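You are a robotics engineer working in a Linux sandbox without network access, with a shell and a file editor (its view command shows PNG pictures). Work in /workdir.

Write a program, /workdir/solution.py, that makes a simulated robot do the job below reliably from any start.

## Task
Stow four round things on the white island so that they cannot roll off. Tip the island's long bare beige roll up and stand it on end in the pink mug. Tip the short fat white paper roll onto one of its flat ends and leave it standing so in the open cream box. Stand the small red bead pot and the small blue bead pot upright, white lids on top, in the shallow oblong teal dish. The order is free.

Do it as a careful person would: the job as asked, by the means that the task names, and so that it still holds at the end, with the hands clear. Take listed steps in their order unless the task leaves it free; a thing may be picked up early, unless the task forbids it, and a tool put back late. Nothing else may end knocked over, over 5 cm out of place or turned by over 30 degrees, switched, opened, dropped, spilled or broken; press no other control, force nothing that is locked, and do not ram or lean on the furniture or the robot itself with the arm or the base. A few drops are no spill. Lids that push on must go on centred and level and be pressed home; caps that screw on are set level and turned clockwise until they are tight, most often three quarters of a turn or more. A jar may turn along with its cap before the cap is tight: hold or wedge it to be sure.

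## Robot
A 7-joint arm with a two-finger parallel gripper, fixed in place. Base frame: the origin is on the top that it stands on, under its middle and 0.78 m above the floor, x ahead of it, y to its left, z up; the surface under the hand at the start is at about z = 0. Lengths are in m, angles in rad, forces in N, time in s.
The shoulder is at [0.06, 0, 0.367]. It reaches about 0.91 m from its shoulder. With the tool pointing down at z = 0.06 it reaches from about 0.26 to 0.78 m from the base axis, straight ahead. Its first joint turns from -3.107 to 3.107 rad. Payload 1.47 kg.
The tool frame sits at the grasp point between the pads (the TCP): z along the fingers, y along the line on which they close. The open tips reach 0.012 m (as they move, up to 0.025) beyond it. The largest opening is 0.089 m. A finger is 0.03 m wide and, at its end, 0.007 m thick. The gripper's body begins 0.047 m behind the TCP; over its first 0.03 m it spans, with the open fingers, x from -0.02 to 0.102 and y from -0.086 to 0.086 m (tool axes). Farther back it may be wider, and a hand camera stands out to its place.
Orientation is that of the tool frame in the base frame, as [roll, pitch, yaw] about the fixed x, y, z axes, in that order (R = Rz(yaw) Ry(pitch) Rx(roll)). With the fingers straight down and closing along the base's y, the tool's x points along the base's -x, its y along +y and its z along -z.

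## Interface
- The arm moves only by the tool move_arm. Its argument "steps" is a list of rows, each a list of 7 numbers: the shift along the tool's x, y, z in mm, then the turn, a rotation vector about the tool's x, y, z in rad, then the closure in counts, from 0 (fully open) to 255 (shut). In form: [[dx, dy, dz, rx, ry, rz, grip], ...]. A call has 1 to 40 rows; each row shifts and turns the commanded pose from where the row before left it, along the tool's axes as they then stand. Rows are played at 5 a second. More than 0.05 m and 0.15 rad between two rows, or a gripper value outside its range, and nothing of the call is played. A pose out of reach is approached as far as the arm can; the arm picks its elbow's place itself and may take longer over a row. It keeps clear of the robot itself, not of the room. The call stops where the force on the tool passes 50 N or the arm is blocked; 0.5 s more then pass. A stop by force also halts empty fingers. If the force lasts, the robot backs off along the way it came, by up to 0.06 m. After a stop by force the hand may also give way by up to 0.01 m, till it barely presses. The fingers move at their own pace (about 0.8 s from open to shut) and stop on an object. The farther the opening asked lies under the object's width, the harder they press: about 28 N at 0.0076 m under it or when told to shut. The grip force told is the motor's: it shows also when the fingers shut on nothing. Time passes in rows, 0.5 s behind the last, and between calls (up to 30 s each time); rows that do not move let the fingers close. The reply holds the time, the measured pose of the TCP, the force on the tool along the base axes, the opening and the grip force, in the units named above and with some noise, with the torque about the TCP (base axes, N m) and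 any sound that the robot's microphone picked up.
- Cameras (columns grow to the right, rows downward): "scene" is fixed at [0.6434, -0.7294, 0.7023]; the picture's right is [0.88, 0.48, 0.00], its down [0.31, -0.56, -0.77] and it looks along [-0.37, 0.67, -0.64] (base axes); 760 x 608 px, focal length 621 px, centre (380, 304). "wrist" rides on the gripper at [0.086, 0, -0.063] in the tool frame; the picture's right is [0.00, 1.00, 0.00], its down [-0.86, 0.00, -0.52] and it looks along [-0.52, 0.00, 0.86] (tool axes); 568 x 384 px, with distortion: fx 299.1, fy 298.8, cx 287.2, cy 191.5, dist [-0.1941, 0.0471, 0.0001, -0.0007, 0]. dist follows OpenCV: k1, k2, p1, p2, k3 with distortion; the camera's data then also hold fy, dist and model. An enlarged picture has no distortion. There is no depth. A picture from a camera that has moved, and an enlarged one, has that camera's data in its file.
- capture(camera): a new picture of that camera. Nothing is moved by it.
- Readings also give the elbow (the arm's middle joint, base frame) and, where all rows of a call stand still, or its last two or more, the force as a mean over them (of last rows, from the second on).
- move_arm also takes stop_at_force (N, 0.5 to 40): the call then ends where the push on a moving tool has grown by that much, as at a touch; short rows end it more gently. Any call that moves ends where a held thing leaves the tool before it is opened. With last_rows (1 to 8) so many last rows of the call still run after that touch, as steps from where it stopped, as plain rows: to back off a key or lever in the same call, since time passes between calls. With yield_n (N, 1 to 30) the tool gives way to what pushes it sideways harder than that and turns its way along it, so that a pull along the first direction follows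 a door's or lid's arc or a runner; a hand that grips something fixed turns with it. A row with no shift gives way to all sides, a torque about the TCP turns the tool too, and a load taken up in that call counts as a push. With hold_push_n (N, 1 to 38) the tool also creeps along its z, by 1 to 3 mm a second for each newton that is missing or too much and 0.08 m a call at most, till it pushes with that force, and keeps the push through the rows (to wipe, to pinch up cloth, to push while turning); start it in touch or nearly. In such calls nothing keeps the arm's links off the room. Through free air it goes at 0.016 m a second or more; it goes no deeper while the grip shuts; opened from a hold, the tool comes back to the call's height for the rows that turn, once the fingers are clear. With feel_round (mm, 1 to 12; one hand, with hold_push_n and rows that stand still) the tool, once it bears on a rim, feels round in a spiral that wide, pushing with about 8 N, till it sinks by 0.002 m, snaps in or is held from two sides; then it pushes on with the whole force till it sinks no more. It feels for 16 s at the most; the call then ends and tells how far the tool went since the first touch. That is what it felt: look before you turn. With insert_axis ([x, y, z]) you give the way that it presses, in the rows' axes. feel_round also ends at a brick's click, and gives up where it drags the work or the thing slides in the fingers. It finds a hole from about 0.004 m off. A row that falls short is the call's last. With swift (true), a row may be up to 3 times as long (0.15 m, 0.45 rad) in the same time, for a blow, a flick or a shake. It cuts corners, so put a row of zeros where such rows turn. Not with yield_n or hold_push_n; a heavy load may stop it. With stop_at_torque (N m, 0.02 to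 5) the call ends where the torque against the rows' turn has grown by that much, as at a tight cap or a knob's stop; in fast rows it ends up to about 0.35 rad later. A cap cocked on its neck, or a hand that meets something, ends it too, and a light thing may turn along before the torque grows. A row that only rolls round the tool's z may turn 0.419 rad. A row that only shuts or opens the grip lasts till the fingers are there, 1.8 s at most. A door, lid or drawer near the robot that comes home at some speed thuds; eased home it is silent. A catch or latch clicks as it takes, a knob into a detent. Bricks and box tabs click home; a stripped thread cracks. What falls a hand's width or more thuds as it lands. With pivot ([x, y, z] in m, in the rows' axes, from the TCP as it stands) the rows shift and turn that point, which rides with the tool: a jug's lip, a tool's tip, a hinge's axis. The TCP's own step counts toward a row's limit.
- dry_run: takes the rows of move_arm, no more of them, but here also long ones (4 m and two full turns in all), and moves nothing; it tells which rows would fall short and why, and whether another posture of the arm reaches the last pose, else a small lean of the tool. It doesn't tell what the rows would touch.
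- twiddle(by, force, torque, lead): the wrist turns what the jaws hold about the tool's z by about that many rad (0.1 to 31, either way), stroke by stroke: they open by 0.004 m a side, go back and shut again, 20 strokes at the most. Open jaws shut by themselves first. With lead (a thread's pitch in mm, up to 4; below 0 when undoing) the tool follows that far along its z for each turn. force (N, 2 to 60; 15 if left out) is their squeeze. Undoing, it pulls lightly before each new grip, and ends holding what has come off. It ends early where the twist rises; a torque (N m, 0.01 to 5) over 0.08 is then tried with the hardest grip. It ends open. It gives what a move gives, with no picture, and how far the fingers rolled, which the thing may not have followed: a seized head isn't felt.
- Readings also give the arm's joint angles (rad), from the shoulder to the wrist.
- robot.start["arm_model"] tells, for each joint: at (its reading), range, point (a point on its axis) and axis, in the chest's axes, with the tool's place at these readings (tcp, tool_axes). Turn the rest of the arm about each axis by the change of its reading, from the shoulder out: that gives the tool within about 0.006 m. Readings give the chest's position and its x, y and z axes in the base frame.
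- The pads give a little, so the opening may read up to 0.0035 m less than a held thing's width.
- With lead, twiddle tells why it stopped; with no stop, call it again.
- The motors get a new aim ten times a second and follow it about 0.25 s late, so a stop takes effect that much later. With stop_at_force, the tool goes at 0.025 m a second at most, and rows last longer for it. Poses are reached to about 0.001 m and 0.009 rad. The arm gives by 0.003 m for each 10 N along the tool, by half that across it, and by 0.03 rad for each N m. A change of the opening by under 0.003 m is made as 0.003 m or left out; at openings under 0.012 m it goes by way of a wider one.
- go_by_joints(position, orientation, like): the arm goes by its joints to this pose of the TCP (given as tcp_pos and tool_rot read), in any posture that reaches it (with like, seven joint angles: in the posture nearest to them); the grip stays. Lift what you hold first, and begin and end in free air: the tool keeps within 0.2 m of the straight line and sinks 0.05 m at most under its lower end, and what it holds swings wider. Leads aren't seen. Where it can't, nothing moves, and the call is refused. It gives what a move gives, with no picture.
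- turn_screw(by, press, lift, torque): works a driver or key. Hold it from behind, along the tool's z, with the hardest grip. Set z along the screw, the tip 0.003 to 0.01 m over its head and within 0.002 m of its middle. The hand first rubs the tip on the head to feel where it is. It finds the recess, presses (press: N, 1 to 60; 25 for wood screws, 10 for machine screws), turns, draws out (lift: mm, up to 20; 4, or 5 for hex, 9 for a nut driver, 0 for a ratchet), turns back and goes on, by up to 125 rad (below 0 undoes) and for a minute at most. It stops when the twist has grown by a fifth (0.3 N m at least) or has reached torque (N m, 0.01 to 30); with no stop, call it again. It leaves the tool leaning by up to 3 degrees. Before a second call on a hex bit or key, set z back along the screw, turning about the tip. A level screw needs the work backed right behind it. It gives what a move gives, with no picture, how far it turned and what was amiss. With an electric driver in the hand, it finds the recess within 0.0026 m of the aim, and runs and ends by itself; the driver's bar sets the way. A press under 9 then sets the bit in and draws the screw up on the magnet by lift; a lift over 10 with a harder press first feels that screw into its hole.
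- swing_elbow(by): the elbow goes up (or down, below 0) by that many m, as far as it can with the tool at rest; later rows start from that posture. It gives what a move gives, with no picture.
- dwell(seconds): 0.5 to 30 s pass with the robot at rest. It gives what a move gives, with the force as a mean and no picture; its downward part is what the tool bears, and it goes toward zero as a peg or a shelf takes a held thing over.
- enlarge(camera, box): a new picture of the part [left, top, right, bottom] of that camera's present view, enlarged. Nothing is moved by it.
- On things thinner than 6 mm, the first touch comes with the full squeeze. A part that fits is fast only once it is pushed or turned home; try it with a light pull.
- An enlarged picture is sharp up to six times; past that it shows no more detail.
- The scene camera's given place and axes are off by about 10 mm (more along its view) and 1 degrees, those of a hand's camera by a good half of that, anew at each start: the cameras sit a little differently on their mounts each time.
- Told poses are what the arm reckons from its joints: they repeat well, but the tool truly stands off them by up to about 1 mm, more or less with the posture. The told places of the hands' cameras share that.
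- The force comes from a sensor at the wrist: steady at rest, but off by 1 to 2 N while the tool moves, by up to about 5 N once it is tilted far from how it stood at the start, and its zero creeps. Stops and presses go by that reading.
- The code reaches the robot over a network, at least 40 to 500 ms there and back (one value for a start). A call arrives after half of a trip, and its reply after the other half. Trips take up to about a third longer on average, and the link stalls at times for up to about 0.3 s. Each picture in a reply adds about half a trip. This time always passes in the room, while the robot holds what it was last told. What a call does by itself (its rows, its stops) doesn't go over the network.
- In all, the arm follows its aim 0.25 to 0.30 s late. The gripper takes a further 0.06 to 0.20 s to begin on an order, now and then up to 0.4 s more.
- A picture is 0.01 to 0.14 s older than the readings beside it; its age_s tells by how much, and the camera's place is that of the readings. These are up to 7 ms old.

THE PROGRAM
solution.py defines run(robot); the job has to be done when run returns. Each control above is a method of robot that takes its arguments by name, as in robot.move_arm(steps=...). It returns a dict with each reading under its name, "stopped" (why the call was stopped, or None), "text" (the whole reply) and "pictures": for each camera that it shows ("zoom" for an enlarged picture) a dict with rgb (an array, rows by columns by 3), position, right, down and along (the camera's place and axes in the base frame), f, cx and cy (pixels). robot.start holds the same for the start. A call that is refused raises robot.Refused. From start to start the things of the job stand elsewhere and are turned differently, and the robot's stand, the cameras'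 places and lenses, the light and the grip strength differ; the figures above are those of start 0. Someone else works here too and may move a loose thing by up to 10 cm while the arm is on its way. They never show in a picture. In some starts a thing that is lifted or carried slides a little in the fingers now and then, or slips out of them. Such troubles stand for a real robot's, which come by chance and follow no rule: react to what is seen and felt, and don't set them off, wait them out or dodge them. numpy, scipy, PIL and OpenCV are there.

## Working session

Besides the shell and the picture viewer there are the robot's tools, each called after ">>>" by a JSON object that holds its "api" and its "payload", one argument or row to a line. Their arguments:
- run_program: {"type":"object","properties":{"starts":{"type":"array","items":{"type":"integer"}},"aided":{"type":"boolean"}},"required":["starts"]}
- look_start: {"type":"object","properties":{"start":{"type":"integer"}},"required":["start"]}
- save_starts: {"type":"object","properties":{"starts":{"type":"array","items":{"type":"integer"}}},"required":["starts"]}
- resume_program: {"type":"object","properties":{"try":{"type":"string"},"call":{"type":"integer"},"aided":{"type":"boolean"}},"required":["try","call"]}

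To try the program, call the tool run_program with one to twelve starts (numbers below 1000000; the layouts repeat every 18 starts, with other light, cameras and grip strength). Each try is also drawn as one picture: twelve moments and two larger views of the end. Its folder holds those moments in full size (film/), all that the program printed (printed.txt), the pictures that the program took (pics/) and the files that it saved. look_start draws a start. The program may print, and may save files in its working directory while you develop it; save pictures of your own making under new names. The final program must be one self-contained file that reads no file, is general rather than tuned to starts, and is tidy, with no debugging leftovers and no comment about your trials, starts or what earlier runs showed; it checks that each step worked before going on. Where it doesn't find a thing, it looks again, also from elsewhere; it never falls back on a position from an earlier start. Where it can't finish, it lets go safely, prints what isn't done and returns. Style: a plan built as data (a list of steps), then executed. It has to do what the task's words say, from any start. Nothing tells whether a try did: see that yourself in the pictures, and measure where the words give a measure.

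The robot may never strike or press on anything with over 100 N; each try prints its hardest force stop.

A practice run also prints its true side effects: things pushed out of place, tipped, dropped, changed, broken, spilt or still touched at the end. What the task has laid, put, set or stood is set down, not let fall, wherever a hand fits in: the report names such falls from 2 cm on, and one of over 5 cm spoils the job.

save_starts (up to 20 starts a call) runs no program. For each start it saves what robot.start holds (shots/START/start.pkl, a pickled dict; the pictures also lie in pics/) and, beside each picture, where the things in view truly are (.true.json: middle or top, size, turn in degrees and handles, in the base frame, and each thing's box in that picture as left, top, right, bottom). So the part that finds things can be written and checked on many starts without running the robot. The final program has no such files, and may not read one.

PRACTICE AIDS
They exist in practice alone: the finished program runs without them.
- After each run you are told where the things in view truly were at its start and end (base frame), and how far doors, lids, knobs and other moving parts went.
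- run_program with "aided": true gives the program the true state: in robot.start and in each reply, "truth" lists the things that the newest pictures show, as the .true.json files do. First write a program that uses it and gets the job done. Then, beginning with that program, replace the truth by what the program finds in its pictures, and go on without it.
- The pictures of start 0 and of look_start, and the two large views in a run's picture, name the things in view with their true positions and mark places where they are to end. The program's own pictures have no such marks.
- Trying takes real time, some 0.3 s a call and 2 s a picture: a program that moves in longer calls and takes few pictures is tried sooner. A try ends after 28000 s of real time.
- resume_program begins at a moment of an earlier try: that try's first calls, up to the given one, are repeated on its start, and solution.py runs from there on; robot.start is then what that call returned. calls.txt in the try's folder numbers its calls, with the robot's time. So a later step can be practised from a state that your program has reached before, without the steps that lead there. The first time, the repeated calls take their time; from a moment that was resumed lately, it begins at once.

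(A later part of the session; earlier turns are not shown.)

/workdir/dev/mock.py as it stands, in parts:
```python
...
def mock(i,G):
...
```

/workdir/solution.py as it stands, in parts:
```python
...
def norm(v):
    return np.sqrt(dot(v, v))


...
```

>>> {"api": "run_program", "payload": {
  "starts": [0,1,2,3,4,5,6,7,8,9,10,11],
  "aided": true
}}

```text
start 0: the program ran to its end; ended at 31 s after 26 calls; force stops 0; side effects: none; picture: runs/007_start0/film.png
truly, at the start (base frame, m): bracelet roll middle [0.277, 0.308, 0.021], turned 155.0 degrees; mug middle [0.469, -0.008, 0.048], turned -132.0 degrees; till roll middle [0.626, -0.004, 0.033], turned -134.0 degrees; small gift box middle [0.513, -0.151, 0.023], turned -71.0 degrees; sealed bead pot middle [0.381, -0.129, 0.032], turned -123.0 degrees; sorting dish middle [0.334, -0.335, 0.013], turned 4.0 degrees; sealed bead pot middle [0.219, -0.245, 0.032], turned 34.0 degrees; silk neckerchief middle [0.158, 0.062, 0.0], its own corners [[0.238, -0.093, 0.001], [0.313, 0.134, 0.001], [0.083, 0.211, 0.001], [0.009, -0.016, 0.001]], 100% lying open; sunglasses middle [0.699, -0.136, 0.024], turned 57.0 degrees
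truly, at the end (base frame, m): bracelet roll middle [0.277, 0.308, 0.021], turned 155.0 degrees; mug middle [0.469, -0.008, 0.048], turned -132.0 degrees; till roll middle [0.626, -0.004, 0.033], turned -134.0 degrees; small gift box middle [0.513, -0.151, 0.023], turned -71.0 degrees; sealed bead pot middle [0.381, -0.129, 0.032], turned -123.0 degrees; sorting dish middle [0.334, -0.335, 0.013], turned 4.0 degrees; sealed bead pot middle [0.219, -0.245, 0.032], turned 34.0 degrees
truly, parts that move: hat stretcher block slides from -22 (shut) to 0 (open) mm: 0 at the start, 0 to 0 on the way, 0 at the end
[8, 9, 8, 9, 9, 7, 9] 30.9

start 1: the program ran to its end; ended at 33 s after 20 calls; force stops 0; side effects: none; picture: runs/007_start1/film.png
truly, at the start (base frame, m): bracelet roll middle [0.79, -0.138, 0.021], turned 117.0 degrees; mug middle [0.526, -0.287, 0.048], turned -176.0 degrees; till roll middle [0.647, -0.254, 0.033], turned 82.0 degrees; small gift box middle [0.482, -0.149, 0.023], turned 74.0 degrees; sealed bead pot middle [0.762, 0.311, 0.032], turned -50.0 degrees; sorting dish middle [0.468, 0.03, 0.013], turned 20.0 degrees; sealed bead pot middle [0.658, -0.016, 0.032], turned 90.0 degrees; bangle middle [0.292, 0.212, 0.013], turned -142.0 degrees; bangle middle [0.295, 0.131, 0.013], turned -108.0 degrees; bangle middle [0.205, 0.215, 0.013], turned -154.0 degrees; bangle tray middle [0.25, 0.13, 0.013], turned -90.0 degrees; bangle middle [0.204, 0.128, 0.013], turned 162.0 degrees; bangle middle [0.29, 0.044, 0.013], turned -146.0 degrees
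truly, at the end (base frame, m): bracelet roll middle [0.79, -0.138, 0.021], turned 117.0 degrees; mug middle [0.526, -0.287, 0.048], turned -176.0 degrees; till roll middle [0.647, -0.254, 0.033], turned 82.0 degrees; small gift box middle [0.482, -0.149, 0.023], turned 74.0 degrees; sealed bead pot middle [0.762, 0.311, 0.032], turned -50.0 degrees; sorting dish middle [0.468, 0.03, 0.013], turned 20.0 degrees; sealed bead pot middle [0.658, -0.016, 0.032], turned 90.0 degrees; hat stretcher block middle [0.57, -0.496, 0.182], slid to 0.0 (shut -0.022, open 0.0)
truly, parts that move: hat stretcher block slides from -22 (shut) to 0 (open) mm: 0 at the start, 0 to 0 on the way, 0 at the end; hat stretcher crank turns from 0 (shut) to 360 (open) degrees: 0 at the start, 0 to 0 on the way, 0 at the end; snap press lever turns from 0 (shut) to 48 (open) degrees: -0 at the start, -0 to -0 on the way, -0 at the end; snap press ram slides from 0 (shut) to 40 (open) mm: -0 at the start, -0 to -0 on the way, -0 at the end; tagging gun trigger slides from 0 (shut) to 10 (open) mm: -0 at the start, -0 to -0 on the way, -0 at the end
[9, 9, 9, 9, 6, 8, 9] 31.2

start 2: the program ran to its end; ended at 34 s after 24 calls; force stops 0; side effects: none; picture: runs/007_start2/film.png
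truly, at the start (base frame, m): bracelet roll middle [-0.013, 0.498, 0.021], turned 100.0 degrees; mug middle [0.352, 0.392, 0.048], turned -78.0 degrees; till roll middle [0.232, 0.454, 0.033], turned 82.0 degrees; small gift box middle [0.482, 0.404, 0.023], turned 171.0 degrees; sealed bead pot middle [0.311, 0.186, 0.032], turned -106.0 degrees; sorting dish middle [0.474, -0.004, 0.013], turned -46.0 degrees; sealed bead pot middle [0.296, 0.269, 0.032], turned 161.0 degrees; bangle middle [0.655, 0.119, 0.013], turned 72.0 degrees; bangle middle [0.658, 0.039, 0.013], turned 38.0 degrees
truly, at the end (base frame, m): bracelet roll middle [-0.013, 0.498, 0.021], turned 100.0 degrees; mug middle [0.352, 0.392, 0.048], turned -78.0 degrees; till roll middle [0.232, 0.454, 0.033], turned 82.0 degrees; small gift box middle [0.482, 0.404, 0.023], turned 171.0 degrees; sealed bead pot middle [0.311, 0.186, 0.032], turned -106.0 degrees; sorting dish middle [0.474, -0.004, 0.013], turned -46.0 degrees; sealed bead pot middle [0.296, 0.269, 0.032], turned 161.0 degrees; hat stretcher block middle [0.38, 0.746, 0.182], slid to 0.0 (shut -0.022, open 0.0)
truly, parts that move: hat stretcher block slides from -22 (shut) to 0 (open) mm: 0 at the start, 0 to 0 on the way, 0 at the end
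[8, 9, 9, 9, 9, 7, 9] 33.8

start 3: the program ran to its end; ended at 24 s after 22 calls; force stops 0; side effects: none; picture: runs/007_start3/film.png
truly, at the start (base frame, m): bracelet roll middle [0.908, 0.052, 0.021], turned 121.0 degrees; mug middle [0.642, -0.053, 0.048], turned 134.0 degrees; till roll middle [0.656, 0.104, 0.033], turned -56.0 degrees; small gift box middle [0.476, 0.181, 0.023], turned -122.0 degrees; sealed bead pot middle [0.694, 0.224, 0.032], turned 81.0 degrees; sorting dish middle [0.457, 0.478, 0.013], turned 169.0 degrees; sealed bead pot middle [0.596, 0.336, 0.032], turned 108.0 degrees; sunglasses middle [0.36, 0.052, 0.024], turned -78.0 degrees; hat stretcher block middle [0.57, -0.296, 0.182], slid to 0.0 (shut -0.022, open 0.0); earring holder middle [0.348, -0.11, 0.02], turned -100.0 degrees; hat stretcher crank middle [0.377, -0.245, 0.032], turned to 0.0 degrees (shut 0.0, open 360.0); small gift box lid middle [0.2, -0.04, 0.039], turned -96.0 degrees; bangle middle [0.29, 0.244, 0.013], turned -146.0 degrees; small gift box middle [0.2, -0.04, 0.023], turned -96.0 degrees
truly, at the end (base frame, m): bracelet roll middle [0.908, 0.052, 0.021], turned 121.0 degrees; mug middle [0.642, -0.053, 0.048], turned 134.0 degrees; till roll middle [0.656, 0.104, 0.033], turned -56.0 degrees; small gift box middle [0.476, 0.181, 0.023], turned -122.0 degrees; sealed bead pot middle [0.694, 0.224, 0.032], turned 81.0 degrees; sorting dish middle [0.457, 0.478, 0.013], turned 169.0 degrees; sealed bead pot middle [0.596, 0.336, 0.032], turned 108.0 degrees; hat stretcher block middle [0.57, -0.296, 0.182], slid to 0.0 (shut -0.022, open 0.0); snap press lever middle [0.288, -0.49, 0.32], turned to -0.0 degrees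 (shut 0.0, open 48.0); hat stretcher crank middle [0.377, -0.245, 0.032], turned to 0.0 degrees (shut 0.0, open 360.0)
truly, parts that move: hat stretcher block slides from -22 (shut) to 0 (open) mm: 0 at the start, 0 to 0 on the way, 0 at the end; hat stretcher crank turns from 0 (shut) to 360 (open) degrees: 0 at the start, 0 to 0 on the way, 0 at the end; snap press lever turns from 0 (shut) to 48 (open) degrees: -0 at the start, -0 to -0 on the way, -0 at the end; snap press ram slides from 0 (shut) to 40 (open) mm: -0 at the start, -0 to -0 on the way, -0 at the end
[6, 7, 9, 9, 9, 8, 9] 23.5

start 4: the program ran to its end; ended at 51 s after 28 calls; force stops 0; side effects: none; picture: runs/007_start4/film.png
truly, at the start (base frame, m): bracelet roll middle [0.025, 0.409, 0.021], turned 136.0 degrees; mug middle [0.418, 0.509, 0.048], turned -130.0 degrees; till roll middle [0.346, 0.378, 0.033], turned -72.0 degrees; small gift box middle [0.419, 0.231, 0.023], turned -9.0 degrees; sealed bead pot middle [0.28, -0.084, 0.032], turned 136.0 degrees; sorting dish middle [0.394, 0.049, 0.013], turned 21.0 degrees; sealed bead pot middle [0.373, -0.137, 0.032], turned 61.0 degrees
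truly, at the end (base frame, m): bracelet roll middle [0.025, 0.409, 0.021], turned 136.0 degrees; mug middle [0.418, 0.509, 0.048], turned -130.0 degrees; till roll middle [0.346, 0.378, 0.033], turned -72.0 degrees; small gift box middle [0.419, 0.231, 0.023], turned -9.0 degrees; sealed bead pot middle [0.28, -0.084, 0.032], turned 136.0 degrees; sorting dish middle [0.394, 0.049, 0.013], turned 21.0 degrees; sealed bead pot middle [0.373, -0.137, 0.032], turned 61.0 degrees
truly, parts that move: hat stretcher block slides from -22 (shut) to 0 (open) mm: 0 at the start, 0 to 0 on the way, 0 at the end
[7, 7, 8, 8, 8, 9, 8] 49.8

start 5: the program ran to its end; ended at 35 s after 25 calls; force stops 0; side effects: none; picture: runs/007_start5/film.png
truly, at the start (base frame, m): bracelet roll middle [0.656, -0.472, 0.021], turned -106.0 degrees; mug middle [0.353, -0.48, 0.048], turned 167.0 degrees; till roll middle [0.624, -0.271, 0.033], turned 18.0 degrees; small gift box middle [0.49, -0.187, 0.023], turned 142.0 degrees; sealed bead pot middle [0.723, -0.249, 0.032], turned -36.0 degrees; sorting dish middle [0.699, -0.007, 0.013], turned 177.0 degrees; sealed bead pot middle [0.774, -0.149, 0.032], turned 3.0 degrees; hat stretcher block middle [0.194, -0.612, 0.182], slid to 0.0 (shut -0.022, open 0.0); sunglasses middle [0.291, -0.218, 0.024], turned -123.0 degrees; earring holder middle [0.169, -0.324, 0.02], turned -145.0 degrees; small gift box lid middle [0.113, -0.17, 0.039], turned -141.0 degrees; hat stretcher crank middle [0.094, -0.44, 0.032], turned to 0.0 degrees (shut 0.0, open 360.0); small gift box middle [0.113, -0.17, 0.023], turned -141.0 degrees
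truly, at the end (base frame, m): bracelet roll middle [0.656, -0.472, 0.021], turned -106.0 degrees; mug middle [0.353, -0.48, 0.048], turned 167.0 degrees; till roll middle [0.624, -0.271, 0.033], turned 18.0 degrees; small gift box middle [0.49, -0.187, 0.023], turned 142.0 degrees; sealed bead pot middle [0.723, -0.249, 0.032], turned -36.0 degrees; sorting dish middle [0.699, -0.007, 0.013], turned 177.0 degrees; sealed bead pot middle [0.774, -0.149, 0.032], turned 3.0 degrees; bangle middle [0.438, 0.149, 0.013], turned 162.0 degrees; bangle middle [0.497, 0.085, 0.013], turned 173.0 degrees
truly, parts that move: hat stretcher block slides from -22 (shut) to 0 (open) mm: 0 at the start, 0 to 0 on the way, 0 at the end; hat stretcher crank turns from 0 (shut) to 360 (open) degrees: 0 at the start, 0 to 0 on the way, 0 at the end
[9, 6, 9, 9, 9, 8, 9] 34.1

start 6: the program ran to its end; ended at 35 s after 27 calls; force stops 0; side effects: none; picture: runs/007_start6/film.png
truly, at the start (base frame, m): bracelet roll middle [0.588, -0.619, 0.021], turned -59.0 degrees; mug middle [0.383, -0.473, 0.048], turned -48.0 degrees; till roll middle [0.546, -0.363, 0.033], turned -69.0 degrees; small gift box middle [0.429, -0.256, 0.023], turned 49.0 degrees; sealed bead pot middle [0.624, -0.247, 0.032], turned -143.0 degrees; sorting dish middle [0.699, -0.111, 0.013], turned -101.0 degrees; sealed bead pot middle [0.74, 0.057, 0.032], turned 90.0 degrees; sunglasses middle [0.291, -0.218, 0.024], turned -123.0 degrees; hat stretcher block middle [0.194, -0.612, 0.182], slid to 0.0 (shut -0.022, open 0.0); earring holder middle [0.169, -0.324, 0.02], turned -145.0 degrees; hat stretcher crank middle [0.094, -0.44, 0.032], turned to 0.0 degrees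 (shut 0.0, open 360.0); small gift box lid middle [0.113, -0.17, 0.039], turned -141.0 degrees; small gift box middle [0.113, -0.17, 0.023], turned -141.0 degrees; bangle middle [0.377, -0.033, 0.013], turned 169.0 degrees
truly, at the end (base frame, m): bracelet roll middle [0.588, -0.619, 0.021], turned -59.0 degrees; mug middle [0.383, -0.473, 0.048], turned -48.0 degrees; till roll middle [0.546, -0.363, 0.033], turned -69.0 degrees; small gift box middle [0.429, -0.256, 0.023], turned 49.0 degrees; sealed bead pot middle [0.624, -0.247, 0.032], turned -143.0 degrees; sorting dish middle [0.699, -0.111, 0.013], turned -101.0 degrees; sealed bead pot middle [0.74, 0.057, 0.032], turned 90.0 degrees
truly, parts that move: hat stretcher block slides from -22 (shut) to 0 (open) mm: 0 at the start, 0 to 0 on the way, 0 at the end; hat stretcher crank turns from 0 (shut) to 360 (open) degrees: 0 at the start, 0 to 0 on the way, 0 at the end; snap press lever turns from 0 (shut) to 48 (open) degrees: -0 at the start, -0 to -0 on the way, -0 at the end; snap press ram slides from 0 (shut) to 40 (open) mm: -0 at the start, -0 to -0 on the way, -0 at the end
[8, 9, 9, 9, 9, 8, 6] 34.8

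start 7: the program ran to its end; ended at 43 s after 27 calls; force stops 0; side effects: none; picture: runs/007_start7/film.png
truly, at the start (base frame, m): bracelet roll middle [0.136, -0.182, 0.021], turned 49.0 degrees; mug middle [0.301, 0.237, 0.048], turned 78.0 degrees; till roll middle [0.387, -0.028, 0.033], turned 83.0 degrees; small gift box middle [0.517, 0.077, 0.023], turned 45.0 degrees; sealed bead pot middle [0.373, 0.103, 0.032], turned 156.0 degrees; sorting dish middle [0.668, -0.238, 0.013], turned -153.0 degrees; sealed bead pot middle [0.486, -0.187, 0.032], turned 151.0 degrees; bangle middle [0.674, 0.188, 0.013], turned 79.0 degrees; bangle middle [0.733, 0.123, 0.013], turned 117.0 degrees
truly, at the end (base frame, m): bracelet roll middle [0.136, -0.182, 0.021], turned 49.0 degrees; mug middle [0.301, 0.237, 0.048], turned 78.0 degrees; till roll middle [0.387, -0.028, 0.033], turned 83.0 degrees; small gift box middle [0.517, 0.077, 0.023], turned 45.0 degrees; sealed bead pot middle [0.373, 0.103, 0.032], turned 156.0 degrees; sorting dish middle [0.668, -0.238, 0.013], turned -153.0 degrees; sealed bead pot middle [0.486, -0.187, 0.032], turned 151.0 degrees; silk neckerchief middle [0.291, -0.266, 0.0], its own corners [[0.447, -0.186, 0.001], [0.22, -0.112, 0.001], [0.143, -0.341, 0.001], [0.37, -0.415, 0.001]], 100% lying open
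truly, parts that move: hat stretcher block slides from -22 (shut) to 0 (open) mm: 0 at the start, 0 to 0 on the way, 0 at the end; hat stretcher crank turns from 0 (shut) to 360 (open) degrees: 0 at the start, 0 to 0 on the way, 0 at the end
[7, 8, 9, 9, 9, 9, 9] 41.7

start 8: the program ran to its end; ended at 33 s after 26 calls; force stops 0; side effects: none; picture: runs/007_start8/film.png
truly, at the start (base frame, m): bracelet roll middle [0.043, -0.239, 0.021], turned -146.0 degrees; mug middle [0.019, 0.332, 0.048], turned -95.0 degrees; till roll middle [0.31, 0.105, 0.033], turned 175.0 degrees; small gift box middle [0.198, 0.25, 0.023], turned 12.0 degrees; sealed bead pot middle [0.305, 0.19, 0.032], turned -41.0 degrees; sorting dish middle [0.439, 0.303, 0.013], turned -180.0 degrees; sealed bead pot middle [0.497, 0.062, 0.032], turned 107.0 degrees; sunglasses middle [0.105, 0.399, 0.024], turned -178.0 degrees; bangle middle [0.294, 0.46, 0.013], turned 124.0 degrees; bangle middle [0.382, 0.455, 0.013], turned 162.0 degrees; bangle middle [0.294, 0.543, 0.013], turned 65.0 degrees; bangle tray middle [0.38, 0.5, 0.013], turned 180.0 degrees; bangle middle [0.378, 0.546, 0.013], turned 72.0 degrees; bangle middle [0.462, 0.458, 0.013], turned 128.0 degrees; small gift box lid middle [0.01, 0.55, 0.039], turned 174.0 degrees; small gift box middle [0.01, 0.55, 0.023], turned 174.0 degrees
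truly, at the end (base frame, m): bracelet roll middle [0.043, -0.239, 0.021], turned -146.0 degrees; mug middle [0.019, 0.332, 0.048], turned -95.0 degrees; till roll middle [0.31, 0.105, 0.033], turned 175.0 degrees; small gift box middle [0.198, 0.25, 0.023], turned 12.0 degrees; sealed bead pot middle [0.305, 0.19, 0.032], turned -41.0 degrees; sorting dish middle [0.439, 0.303, 0.013], turned -180.0 degrees; sealed bead pot middle [0.497, 0.062, 0.032], turned 107.0 degrees; silk neckerchief middle [0.344, -0.132, 0.0], its own corners [[0.398, 0.034, 0.001], [0.184, -0.074, 0.001], [0.292, -0.29, 0.001], [0.505, -0.182, 0.001]], 100% lying open
truly, parts that move: hat stretcher block slides from -22 (shut) to 0 (open) mm: 0 at the start, 0 to 0 on the way, 0 at the end; hat stretcher crank turns from 0 (shut) to 360 (open) degrees: 0 at the start, 0 to 0 on the way, 0 at the end
[6, 8, 9, 9, 9, 9, 8] 32.4

start 9: the program ran to its end; ended at 34 s after 27 calls; force stops 0; side effects: none; picture: runs/007_start9/film.png
truly, at the start (base frame, m): bracelet roll middle [0.451, -0.703, 0.021], turned 133.0 degrees; mug middle [0.54, -0.512, 0.048], turned -72.0 degrees; till roll middle [0.539, -0.226, 0.033], turned 139.0 degrees; small gift box middle [0.373, -0.286, 0.023], turned 46.0 degrees; sealed bead pot middle [0.767, -0.204, 0.032], turned -26.0 degrees; sorting dish middle [0.618, -0.099, 0.013], turned 49.0 degrees; sealed bead pot middle [0.735, -0.021, 0.032], turned -107.0 degrees; sunglasses middle [0.291, -0.218, 0.024], turned -123.0 degrees; bangle middle [0.377, -0.033, 0.013], turned 169.0 degrees; earring holder middle [0.169, -0.324, 0.02], turned -145.0 degrees; bangle middle [0.443, 0.026, 0.013], turned -153.0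 degrees; small gift box lid middle [0.113, -0.17, 0.039], turned -141.0 degrees; bangle middle [0.318, 0.026, 0.013], turned 110.0 degrees; bangle tray middle [0.41, 0.057, 0.013], turned -135.0 degrees; small gift box middle [0.113, -0.17, 0.023], turned -141.0 degrees
truly, at the end (base frame, m): bracelet roll middle [0.451, -0.703, 0.021], turned 133.0 degrees; mug middle [0.54, -0.512, 0.048], turned -72.0 degrees; till roll middle [0.539, -0.226, 0.033], turned 139.0 degrees; small gift box middle [0.373, -0.286, 0.023], turned 46.0 degrees; sealed bead pot middle [0.767, -0.204, 0.032], turned -26.0 degrees; sorting dish middle [0.618, -0.099, 0.013], turned 49.0 degrees; sealed bead pot middle [0.735, -0.021, 0.032], turned -107.0 degrees
truly, parts that move: hat stretcher block slides from -22 (shut) to 0 (open) mm: 0 at the start, 0 to 0 on the way, 0 at the end
[6, 8, 9, 9, 9, 9, 9] 33.9

start 10: the program ran to its end; ended at 51 s after 32 calls; force stops 0; side effects: none; picture: runs/007_start10/film.png
truly, at the start (base frame, m): bracelet roll middle [0.008, 0.299, 0.021], turned -157.0 degrees; mug middle [0.374, 0.582, 0.048], turned 175.0 degrees; till roll middle [0.181, 0.476, 0.033], turned 3.0 degrees; small gift box middle [0.36, 0.376, 0.023], turned 80.0 degrees; sealed bead pot middle [0.33, 0.2, 0.032], turned -26.0 degrees; sorting dish middle [0.39, -0.075, 0.013], turned -169.0 degrees; sealed bead pot middle [0.316, 0.07, 0.032], turned 140.0 degrees; hat stretcher block middle [0.38, 0.746, 0.182], slid to 0.0 (shut -0.022, open 0.0)
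truly, at the end (base frame, m): bracelet roll middle [0.008, 0.299, 0.021], turned -157.0 degrees; mug middle [0.374, 0.582, 0.048], turned 175.0 degrees; till roll middle [0.181, 0.476, 0.033], turned 3.0 degrees; small gift box middle [0.36, 0.376, 0.023], turned 80.0 degrees; sealed bead pot middle [0.33, 0.2, 0.032], turned -26.0 degrees; sorting dish middle [0.39, -0.075, 0.013], turned -169.0 degrees; sealed bead pot middle [0.316, 0.07, 0.032], turned 140.0 degrees
truly, parts that move: hat stretcher block slides from -22 (shut) to 0 (open) mm: 0 at the start, 0 to 0 on the way, 0 at the end
trouble there is no clear way
[7, 7, 9, 9, 9, 7, 9] 50.9

start 11: the program ran to its end; ended at 34 s after 23 calls; force stops 0; side effects: none; picture: runs/007_start11/film.png
truly, at the start (base frame, m): bracelet roll middle [0.707, -0.555, 0.021], turned -97.0 degrees; mug middle [0.478, -0.357, 0.048], turned 156.0 degrees; till roll middle [0.595, -0.283, 0.033], turned 167.0 degrees; small gift box middle [0.496, -0.17, 0.023], turned -35.0 degrees; sealed bead pot middle [0.664, -0.193, 0.032], turned 15.0 degrees; sorting dish middle [0.624, -0.046, 0.013], turned 61.0 degrees; sealed bead pot middle [0.866, -0.014, 0.032], turned -113.0 degrees; bangle middle [0.412, 0.123, 0.013], turned 117.0 degrees; bangle middle [0.474, 0.184, 0.013], turned 162.0 degrees; bangle middle [0.353, 0.062, 0.013], turned 110.0 degrees; bangle tray middle [0.445, 0.092, 0.013], turned -135.0 degrees; bangle middle [0.478, 0.061, 0.013], turned -153.0 degrees; bangle middle [0.533, 0.12, 0.013], turned 173.0 degrees; bangle middle [0.413, 0.003, 0.013], turned 169.0 degrees
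truly, at the end (base frame, m): bracelet roll middle [0.707, -0.555, 0.021], turned -97.0 degrees; mug middle [0.478, -0.357, 0.048], turned 156.0 degrees; till roll middle [0.595, -0.283, 0.033], turned 167.0 degrees; small gift box middle [0.496, -0.17, 0.023], turned -35.0 degrees; sealed bead pot middle [0.664, -0.193, 0.032], turned 15.0 degrees; sorting dish middle [0.624, -0.046, 0.013], turned 61.0 degrees; sealed bead pot middle [0.866, -0.014, 0.032], turned -113.0 degrees; bangle middle [0.533, 0.12, 0.013], turned 173.0 degrees; bangle middle [0.478, 0.061, 0.013], turned -153.0 degrees; bangle tray middle [0.445, 0.092, 0.013], turned -135.0 degrees; bangle middle [0.474, 0.184, 0.013], turned 162.0 degrees; bangle middle [0.413, 0.003, 0.013], turned 169.0 degrees; bangle middle [0.412, 0.123, 0.013], turned 117.0 degrees
truly, parts that move: hat stretcher block slides from -22 (shut) to 0 (open) mm: 0 at the start, 0 to 0 on the way, 0 at the end; hat stretcher crank turns from 0 (shut) to 360 (open) degrees: 0 at the start, 0 to 0 on the way, 0 at the end
[7, 9, 9, 8, 9, 9, 9] 33.0
```

```bash
cd /workdir
python3 - <<'E'
import pickle,cv2,numpy as np
ims=[]
for i in (0,3,5,8,10,11):
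    s,out=pickle.load(open(f'/workdir/runs/007_start{i}/out.pkl','rb'))
    w=[p['rgb'] for c,p,q,t in out if c=='wrist']
    ims+= [w[1],w[4]]
cv2.imwrite('/workdir/pics/a.png',np.vstack([np.hstack(ims[k:k+3]) for k in range(0,12,3)])[...,::-1])
E
```

```text
(no output)
```

View /workdir/pics/a.png

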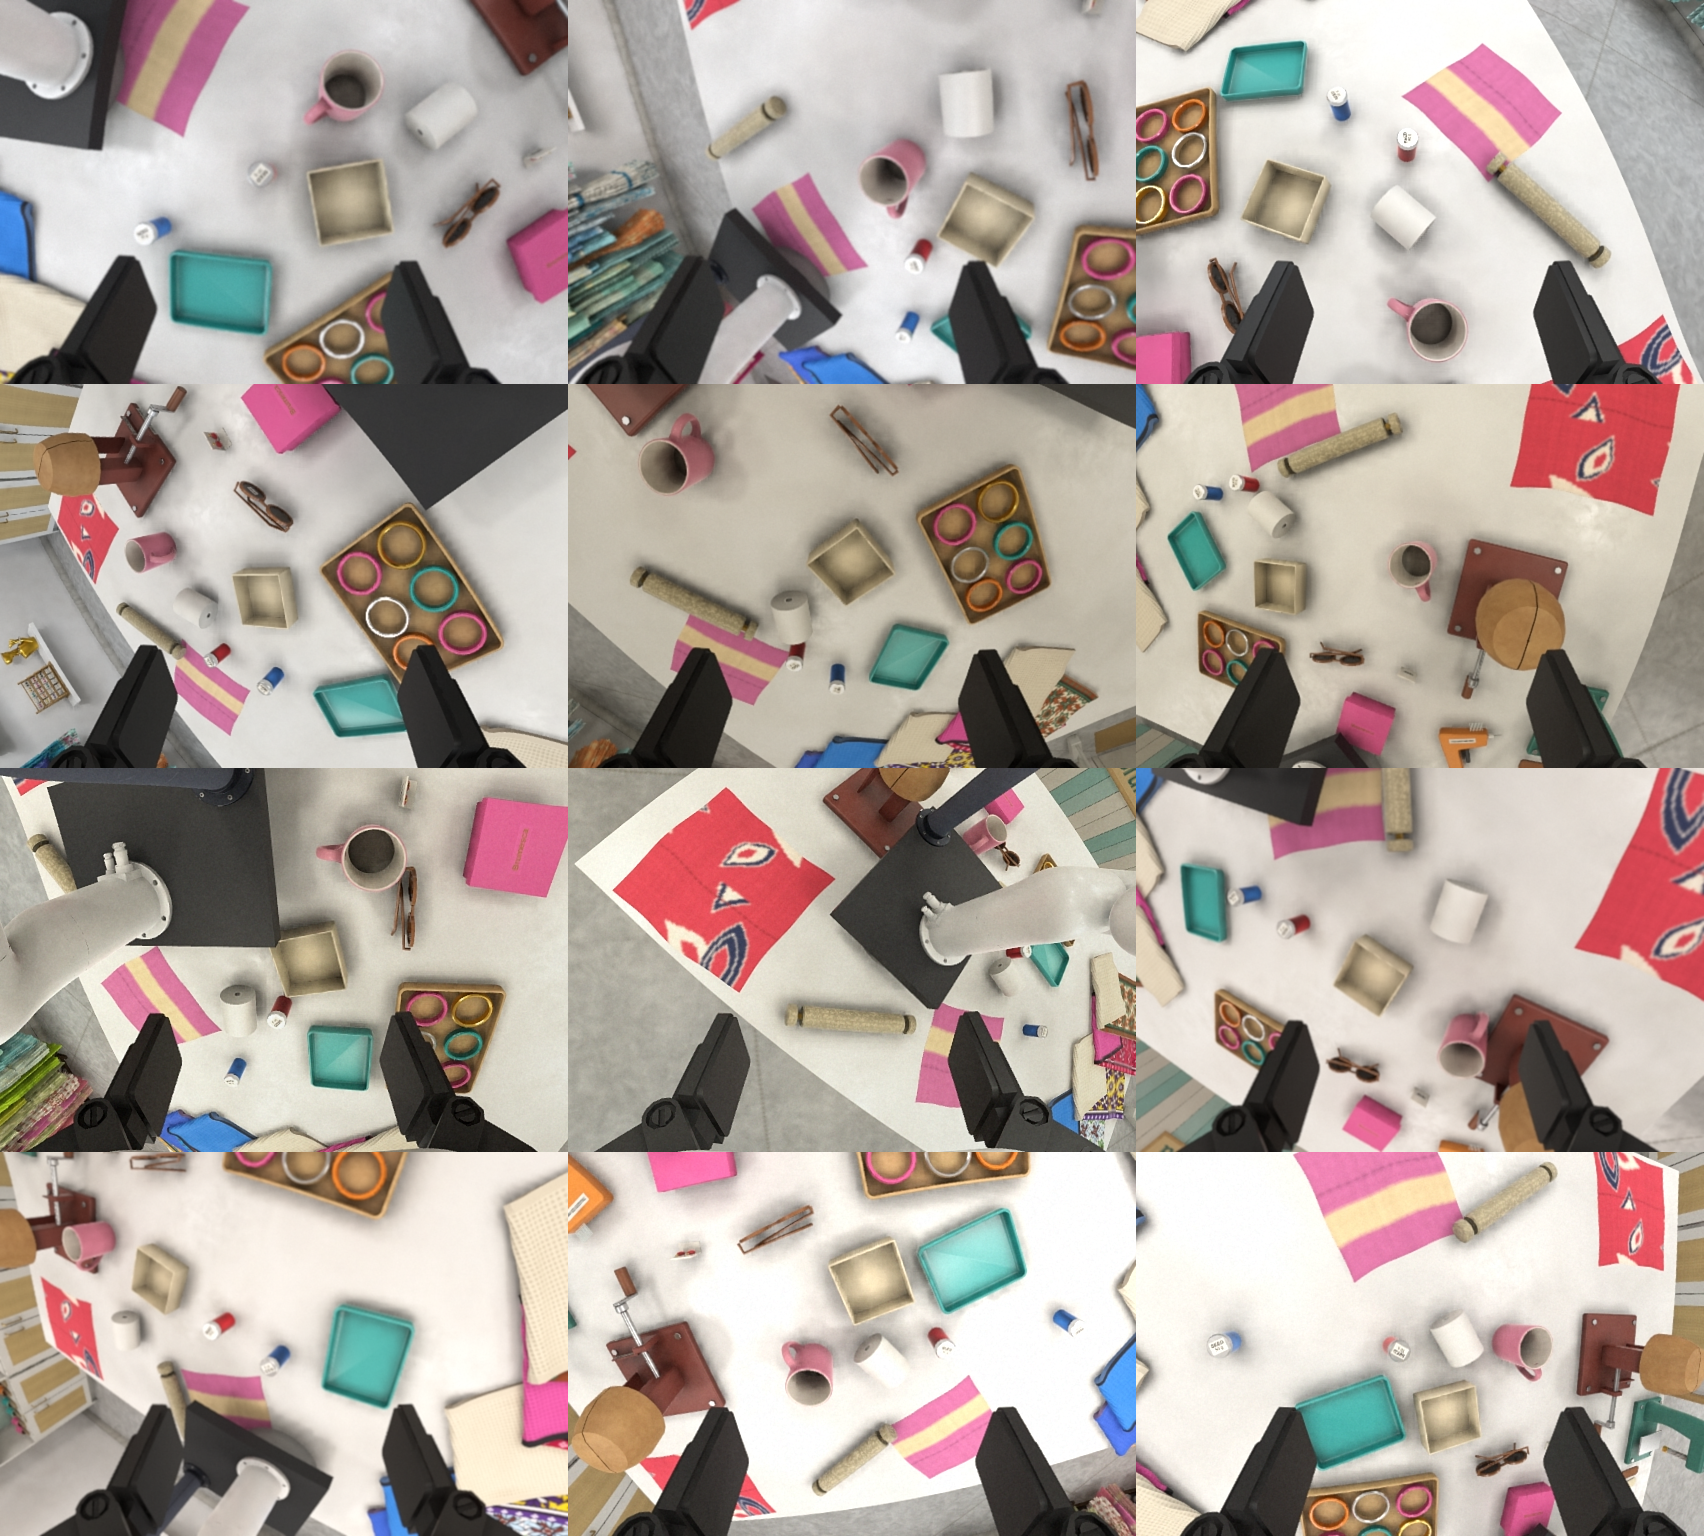

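>>> {"api": "run_program", "payload": {
  "starts": [30,31,32,33,34,35],
  "aided": true
}}

```text
start 30: the program ran to its end; ended at 39 s after 27 calls; force stops 0; side effects: none; picture: runs/008_start30/film.png
truly, at the start (base frame, m): bracelet roll middle [0.588, -0.524, 0.021], turned 91.0 degrees; mug middle [0.332, -0.427, 0.048], turned 111.0 degrees; till roll middle [0.614, -0.284, 0.033], turned -106.0 degrees; small gift box middle [0.501, -0.208, 0.023], turned 115.0 degrees; sealed bead pot middle [0.496, -0.406, 0.032], turned -22.0 degrees; sorting dish middle [0.64, 0.029, 0.013], turned -133.0 degrees; sealed bead pot middle [0.712, -0.132, 0.032], turned -66.0 degrees; bangle middle [0.377, -0.033, 0.013], turned 169.0 degrees; bangle middle [0.443, 0.026, 0.013], turned -153.0 degrees; bangle tray middle [0.41, 0.057, 0.013], turned -135.0 degrees; bangle middle [0.497, 0.085, 0.013], turned 173.0 degrees; bangle middle [0.318, 0.026, 0.013], turned 110.0 degrees; bangle middle [0.376, 0.088, 0.013], turned 117.0 degrees; sunglasses middle [0.291, -0.218, 0.024], turned -123.0 degrees; bangle middle [0.438, 0.149, 0.013], turned 162.0 degrees
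truly, at the end (base frame, m): bracelet roll middle [0.588, -0.524, 0.021], turned 91.0 degrees; mug middle [0.332, -0.427, 0.048], turned 111.0 degrees; till roll middle [0.614, -0.284, 0.033], turned -106.0 degrees; small gift box middle [0.501, -0.208, 0.023], turned 115.0 degrees; sealed bead pot middle [0.496, -0.406, 0.032], turned -22.0 degrees; sorting dish middle [0.64, 0.029, 0.013], turned -133.0 degrees; sealed bead pot middle [0.712, -0.132, 0.032], turned -66.0 degrees
truly, parts that move: hat stretcher block slides from -22 (shut) to 0 (open) mm: 0 at the start, 0 to 0 on the way, 0 at the end; snap press lever turns from 0 (shut) to 48 (open) degrees: -0 at the start, -0 to -0 on the way, -0 at the end; snap press ram slides from 0 (shut) to 40 (open) mm: -0 at the start, -0 to -0 on the way, -0 at the end; hat stretcher crank turns from 0 (shut) to 360 (open) degrees: 0 at the start, 0 to 0 on the way, 0 at the end
[9, 9, 9, 9, 9, 8, 9] 38.5

start 31: the program ran to its end; ended at 40 s after 31 calls; force stops 0; side effects: none; picture: runs/008_start31/film.png
truly, at the start (base frame, m): bracelet roll middle [0.316, 0.296, 0.021], turned 156.0 degrees; mug middle [0.646, 0.0, 0.048], turned 146.0 degrees; till roll middle [0.267, 0.117, 0.033], turned -112.0 degrees; small gift box middle [0.409, -0.061, 0.023], turned 95.0 degrees; sealed bead pot middle [0.308, -0.161, 0.032], turned 58.0 degrees; sorting dish middle [0.266, -0.358, 0.013], turned -110.0 degrees; sealed bead pot middle [0.095, -0.336, 0.032], turned 155.0 degrees; sunglasses middle [0.628, -0.207, 0.024], turned 57.0 degrees; bangle middle [0.542, -0.391, 0.013], turned -11.0 degrees
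truly, at the end (base frame, m): bracelet roll middle [0.316, 0.296, 0.021], turned 156.0 degrees; mug middle [0.646, 0.0, 0.048], turned 146.0 degrees; till roll middle [0.267, 0.117, 0.033], turned -112.0 degrees; small gift box middle [0.409, -0.061, 0.023], turned 95.0 degrees; sealed bead pot middle [0.308, -0.161, 0.032], turned 58.0 degrees; sorting dish middle [0.266, -0.358, 0.013], turned -110.0 degrees; sealed bead pot middle [0.095, -0.336, 0.032], turned 155.0 degrees; bangle middle [0.476, -0.45, 0.013], turned 27.0 degrees; bangle middle [0.542, -0.391, 0.013], turned -11.0 degrees; bangle tray middle [0.509, -0.481, 0.013], turned 45.0 degrees; bangle middle [0.543, -0.512, 0.013], turned -63.0 degrees; bangle middle [0.422, -0.509, 0.013], turned -7.0 degrees; bangle middle [0.601, -0.45, 0.013], turned -70.0 degrees; bangle middle [0.481, -0.573, 0.013], turned -19.0 degrees
truly, parts that move: hat stretcher block slides from -22 (shut) to 0 (open) mm: 0 at the start, 0 to 0 on the way, 0 at the end; hat stretcher crank turns from 0 (shut) to 360 (open) degrees: 0 at the start, 0 to 0 on the way, 0 at the end
[6, 7, 7, 9, 9, 9, 6] 39.8

start 32: the program ran to its end; ended at 29 s after 23 calls; force stops 0; side effects: none; picture: runs/008_start32/film.png
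truly, at the start (base frame, m): bracelet roll middle [0.5, -0.641, 0.021], turned -87.0 degrees; mug middle [0.361, -0.425, 0.048], turned -67.0 degrees; till roll middle [0.547, -0.359, 0.033], turned 81.0 degrees; small gift box middle [0.448, -0.282, 0.023], turned 138.0 degrees; sealed bead pot middle [0.597, -0.14, 0.032], turned 156.0 degrees; sorting dish middle [0.708, -0.012, 0.013], turned -178.0 degrees; sealed bead pot middle [0.715, -0.2, 0.032], turned -132.0 degrees; bangle middle [0.377, -0.033, 0.013], turned 169.0 degrees; bangle middle [0.443, 0.026, 0.013], turned -153.0 degrees; bangle tray middle [0.41, 0.057, 0.013], turned -135.0 degrees; bangle middle [0.497, 0.085, 0.013], turned 173.0 degrees; bangle middle [0.318, 0.026, 0.013], turned 110.0 degrees; bangle middle [0.376, 0.088, 0.013], turned 117.0 degrees; sunglasses middle [0.291, -0.218, 0.024], turned -123.0 degrees; bangle middle [0.438, 0.149, 0.013], turned 162.0 degrees
truly, at the end (base frame, m): bracelet roll middle [0.5, -0.641, 0.021], turned -87.0 degrees; mug middle [0.361, -0.425, 0.048], turned -67.0 degrees; till roll middle [0.547, -0.359, 0.033], turned 81.0 degrees; small gift box middle [0.448, -0.282, 0.023], turned 138.0 degrees; sealed bead pot middle [0.597, -0.14, 0.032], turned 156.0 degrees; sorting dish middle [0.708, -0.012, 0.013], turned -178.0 degrees; sealed bead pot middle [0.715, -0.2, 0.032], turned -132.0 degrees; bangle middle [0.497, 0.085, 0.013], turned 173.0 degrees; bangle middle [0.443, 0.026, 0.013], turned -153.0 degrees; bangle middle [0.438, 0.149, 0.013], turned 162.0 degrees; bangle tray middle [0.41, 0.057, 0.013], turned -135.0 degrees; bangle middle [0.376, 0.088, 0.013], turned 117.0 degrees; bangle middle [0.377, -0.033, 0.013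], turned 169.0 degrees
truly, parts that move: hat stretcher block slides from -22 (shut) to 0 (open) mm: 0 at the start, 0 to 0 on the way, 0 at the end; hat stretcher crank turns from 0 (shut) to 360 (open) degrees: 0 at the start, 0 to 0 on the way, 0 at the end; snap press lever turns from 0 (shut) to 48 (open) degrees: -0 at the start, -0 to -0 on the way, -0 at the end
[8, 8, 9, 9, 9, 9, 9] 28.4

start 33: the program ran to its end; ended at 34 s after 26 calls; force stops 0; side effects: none; picture: runs/008_start33/film.png
truly, at the start (base frame, m): bracelet roll middle [0.163, -0.132, 0.021], turned -157.0 degrees; mug middle [0.376, 0.125, 0.048], turned 46.0 degrees; till roll middle [0.687, -0.01, 0.033], turned 43.0 degrees; small gift box middle [0.597, 0.089, 0.023], turned 53.0 degrees; sealed bead pot middle [0.62, -0.193, 0.032], turned 47.0 degrees; sorting dish middle [0.84, -0.17, 0.013], turned 11.0 degrees; sealed bead pot middle [0.74, -0.439, 0.032], turned -18.0 degrees; hat stretcher block middle [0.236, 0.301, 0.182], slid to 0.0 (shut -0.022, open 0.0); sunglasses middle [0.631, 0.204, 0.024], turned 147.0 degrees; earring holder middle [0.525, 0.326, 0.02], turned 125.0 degrees
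truly, at the end (base frame, m): bracelet roll middle [0.163, -0.132, 0.021], turned -157.0 degrees; mug middle [0.376, 0.125, 0.048], turned 46.0 degrees; till roll middle [0.687, -0.01, 0.033], turned 43.0 degrees; small gift box middle [0.597, 0.089, 0.023], turned 53.0 degrees; sealed bead pot middle [0.62, -0.193, 0.032], turned 47.0 degrees; sorting dish middle [0.84, -0.17, 0.013], turned 11.0 degrees; sealed bead pot middle [0.74, -0.439, 0.032], turned -18.0 degrees
truly, parts that move: hat stretcher block slides from -22 (shut) to 0 (open) mm: 0 at the start, 0 to 0 on the way, 0 at the end; hat stretcher crank turns from 0 (shut) to 360 (open) degrees: 0 at the start, 0 to 0 on the way, 0 at the end
[6, 8, 9, 8, 9, 7, 6] 33.5

start 34: the program ran to its end; ended at 42 s after 26 calls; force stops 0; side effects: none; picture: runs/008_start34/film.png
truly, at the start (base frame, m): bracelet roll middle [0.251, -0.138, 0.021], turned -90.0 degrees; mug middle [0.231, 0.357, 0.048], turned 141.0 degrees; till roll middle [0.613, 0.259, 0.033], turned 175.0 degrees; small gift box middle [0.391, 0.346, 0.023], turned 89.0 degrees; sealed bead pot middle [0.733, 0.069, 0.032], turned 37.0 degrees; sorting dish middle [0.592, 0.391, 0.013], turned 9.0 degrees; sealed bead pot middle [0.782, 0.271, 0.032], turned -51.0 degrees; sunglasses middle [0.302, 0.49, 0.024], turned -168.0 degrees
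truly, at the end (base frame, m): bracelet roll middle [0.251, -0.138, 0.021], turned -90.0 degrees; mug middle [0.231, 0.357, 0.048], turned 141.0 degrees; till roll middle [0.613, 0.259, 0.033], turned 175.0 degrees; small gift box middle [0.391, 0.346, 0.023], turned 89.0 degrees; sealed bead pot middle [0.733, 0.069, 0.032], turned 37.0 degrees; sorting dish middle [0.592, 0.391, 0.013], turned 9.0 degrees; sealed bead pot middle [0.782, 0.271, 0.032], turned -51.0 degrees
truly, parts that move: hat stretcher crank turns from 0 (shut) to 360 (open) degrees: 0 at the start, 0 to 0 on the way, 0 at the end; hat stretcher block slides from -22 (shut) to 0 (open) mm: 0 at the start, 0 to 0 on the way, 0 at the end
[5, 6, 9, 9, 8, 9, 7] 40.4

start 35: the program ran to its end; ended at 45 s after 28 calls; force stops 0; side effects: none; picture: runs/008_start35/film.png
truly, at the start (base frame, m): bracelet roll middle [0.669, -0.474, 0.021], turned 134.0 degrees; mug middle [0.417, -0.433, 0.048], turned -110.0 degrees; till roll middle [0.627, -0.556, 0.033], turned 53.0 degrees; small gift box middle [0.461, -0.26, 0.023], turned -131.0 degrees; sealed bead pot middle [0.6, -0.115, 0.032], turned 91.0 degrees; sorting dish middle [0.781, -0.064, 0.013], turned 113.0 degrees; sealed bead pot middle [0.623, -0.295, 0.032], turned 46.0 degrees; sunglasses middle [0.291, -0.218, 0.024], turned -123.0 degrees; bangle middle [0.377, -0.033, 0.013], turned 169.0 degrees; bangle middle [0.443, 0.026, 0.013], turned -153.0 degrees; bangle middle [0.318, 0.026, 0.013], turned 110.0 degrees; bangle tray middle [0.41, 0.057, 0.013], turned -135.0 degrees; bangle middle [0.376, 0.088, 0.013], turned 117.0 degrees; bangle middle [0.497, 0.085, 0.013], turned 173.0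 degrees
truly, at the end (base frame, m): bracelet roll middle [0.669, -0.474, 0.021], turned 134.0 degrees; mug middle [0.417, -0.433, 0.048], turned -110.0 degrees; till roll middle [0.627, -0.556, 0.033], turned 53.0 degrees; small gift box middle [0.461, -0.26, 0.023], turned -131.0 degrees; sealed bead pot middle [0.6, -0.115, 0.032], turned 91.0 degrees; sorting dish middle [0.781, -0.064, 0.013], turned 113.0 degrees; sealed bead pot middle [0.623, -0.295, 0.032], turned 46.0 degrees; bangle middle [0.497, 0.085, 0.013], turned 173.0 degrees; bangle middle [0.443, 0.026, 0.013], turned -153.0 degrees
truly, parts that move: hat stretcher block slides from -22 (shut) to 0 (open) mm: 0 at the start, 0 to 0 on the way, 0 at the end; hat stretcher crank turns from 0 (shut) to 360 (open) degrees: 0 at the start, 0 to 0 on the way, 0 at the end
trouble the arm does not take the planned way
[9, 9, 8, 9, 9, 9, 9] 43.5
```

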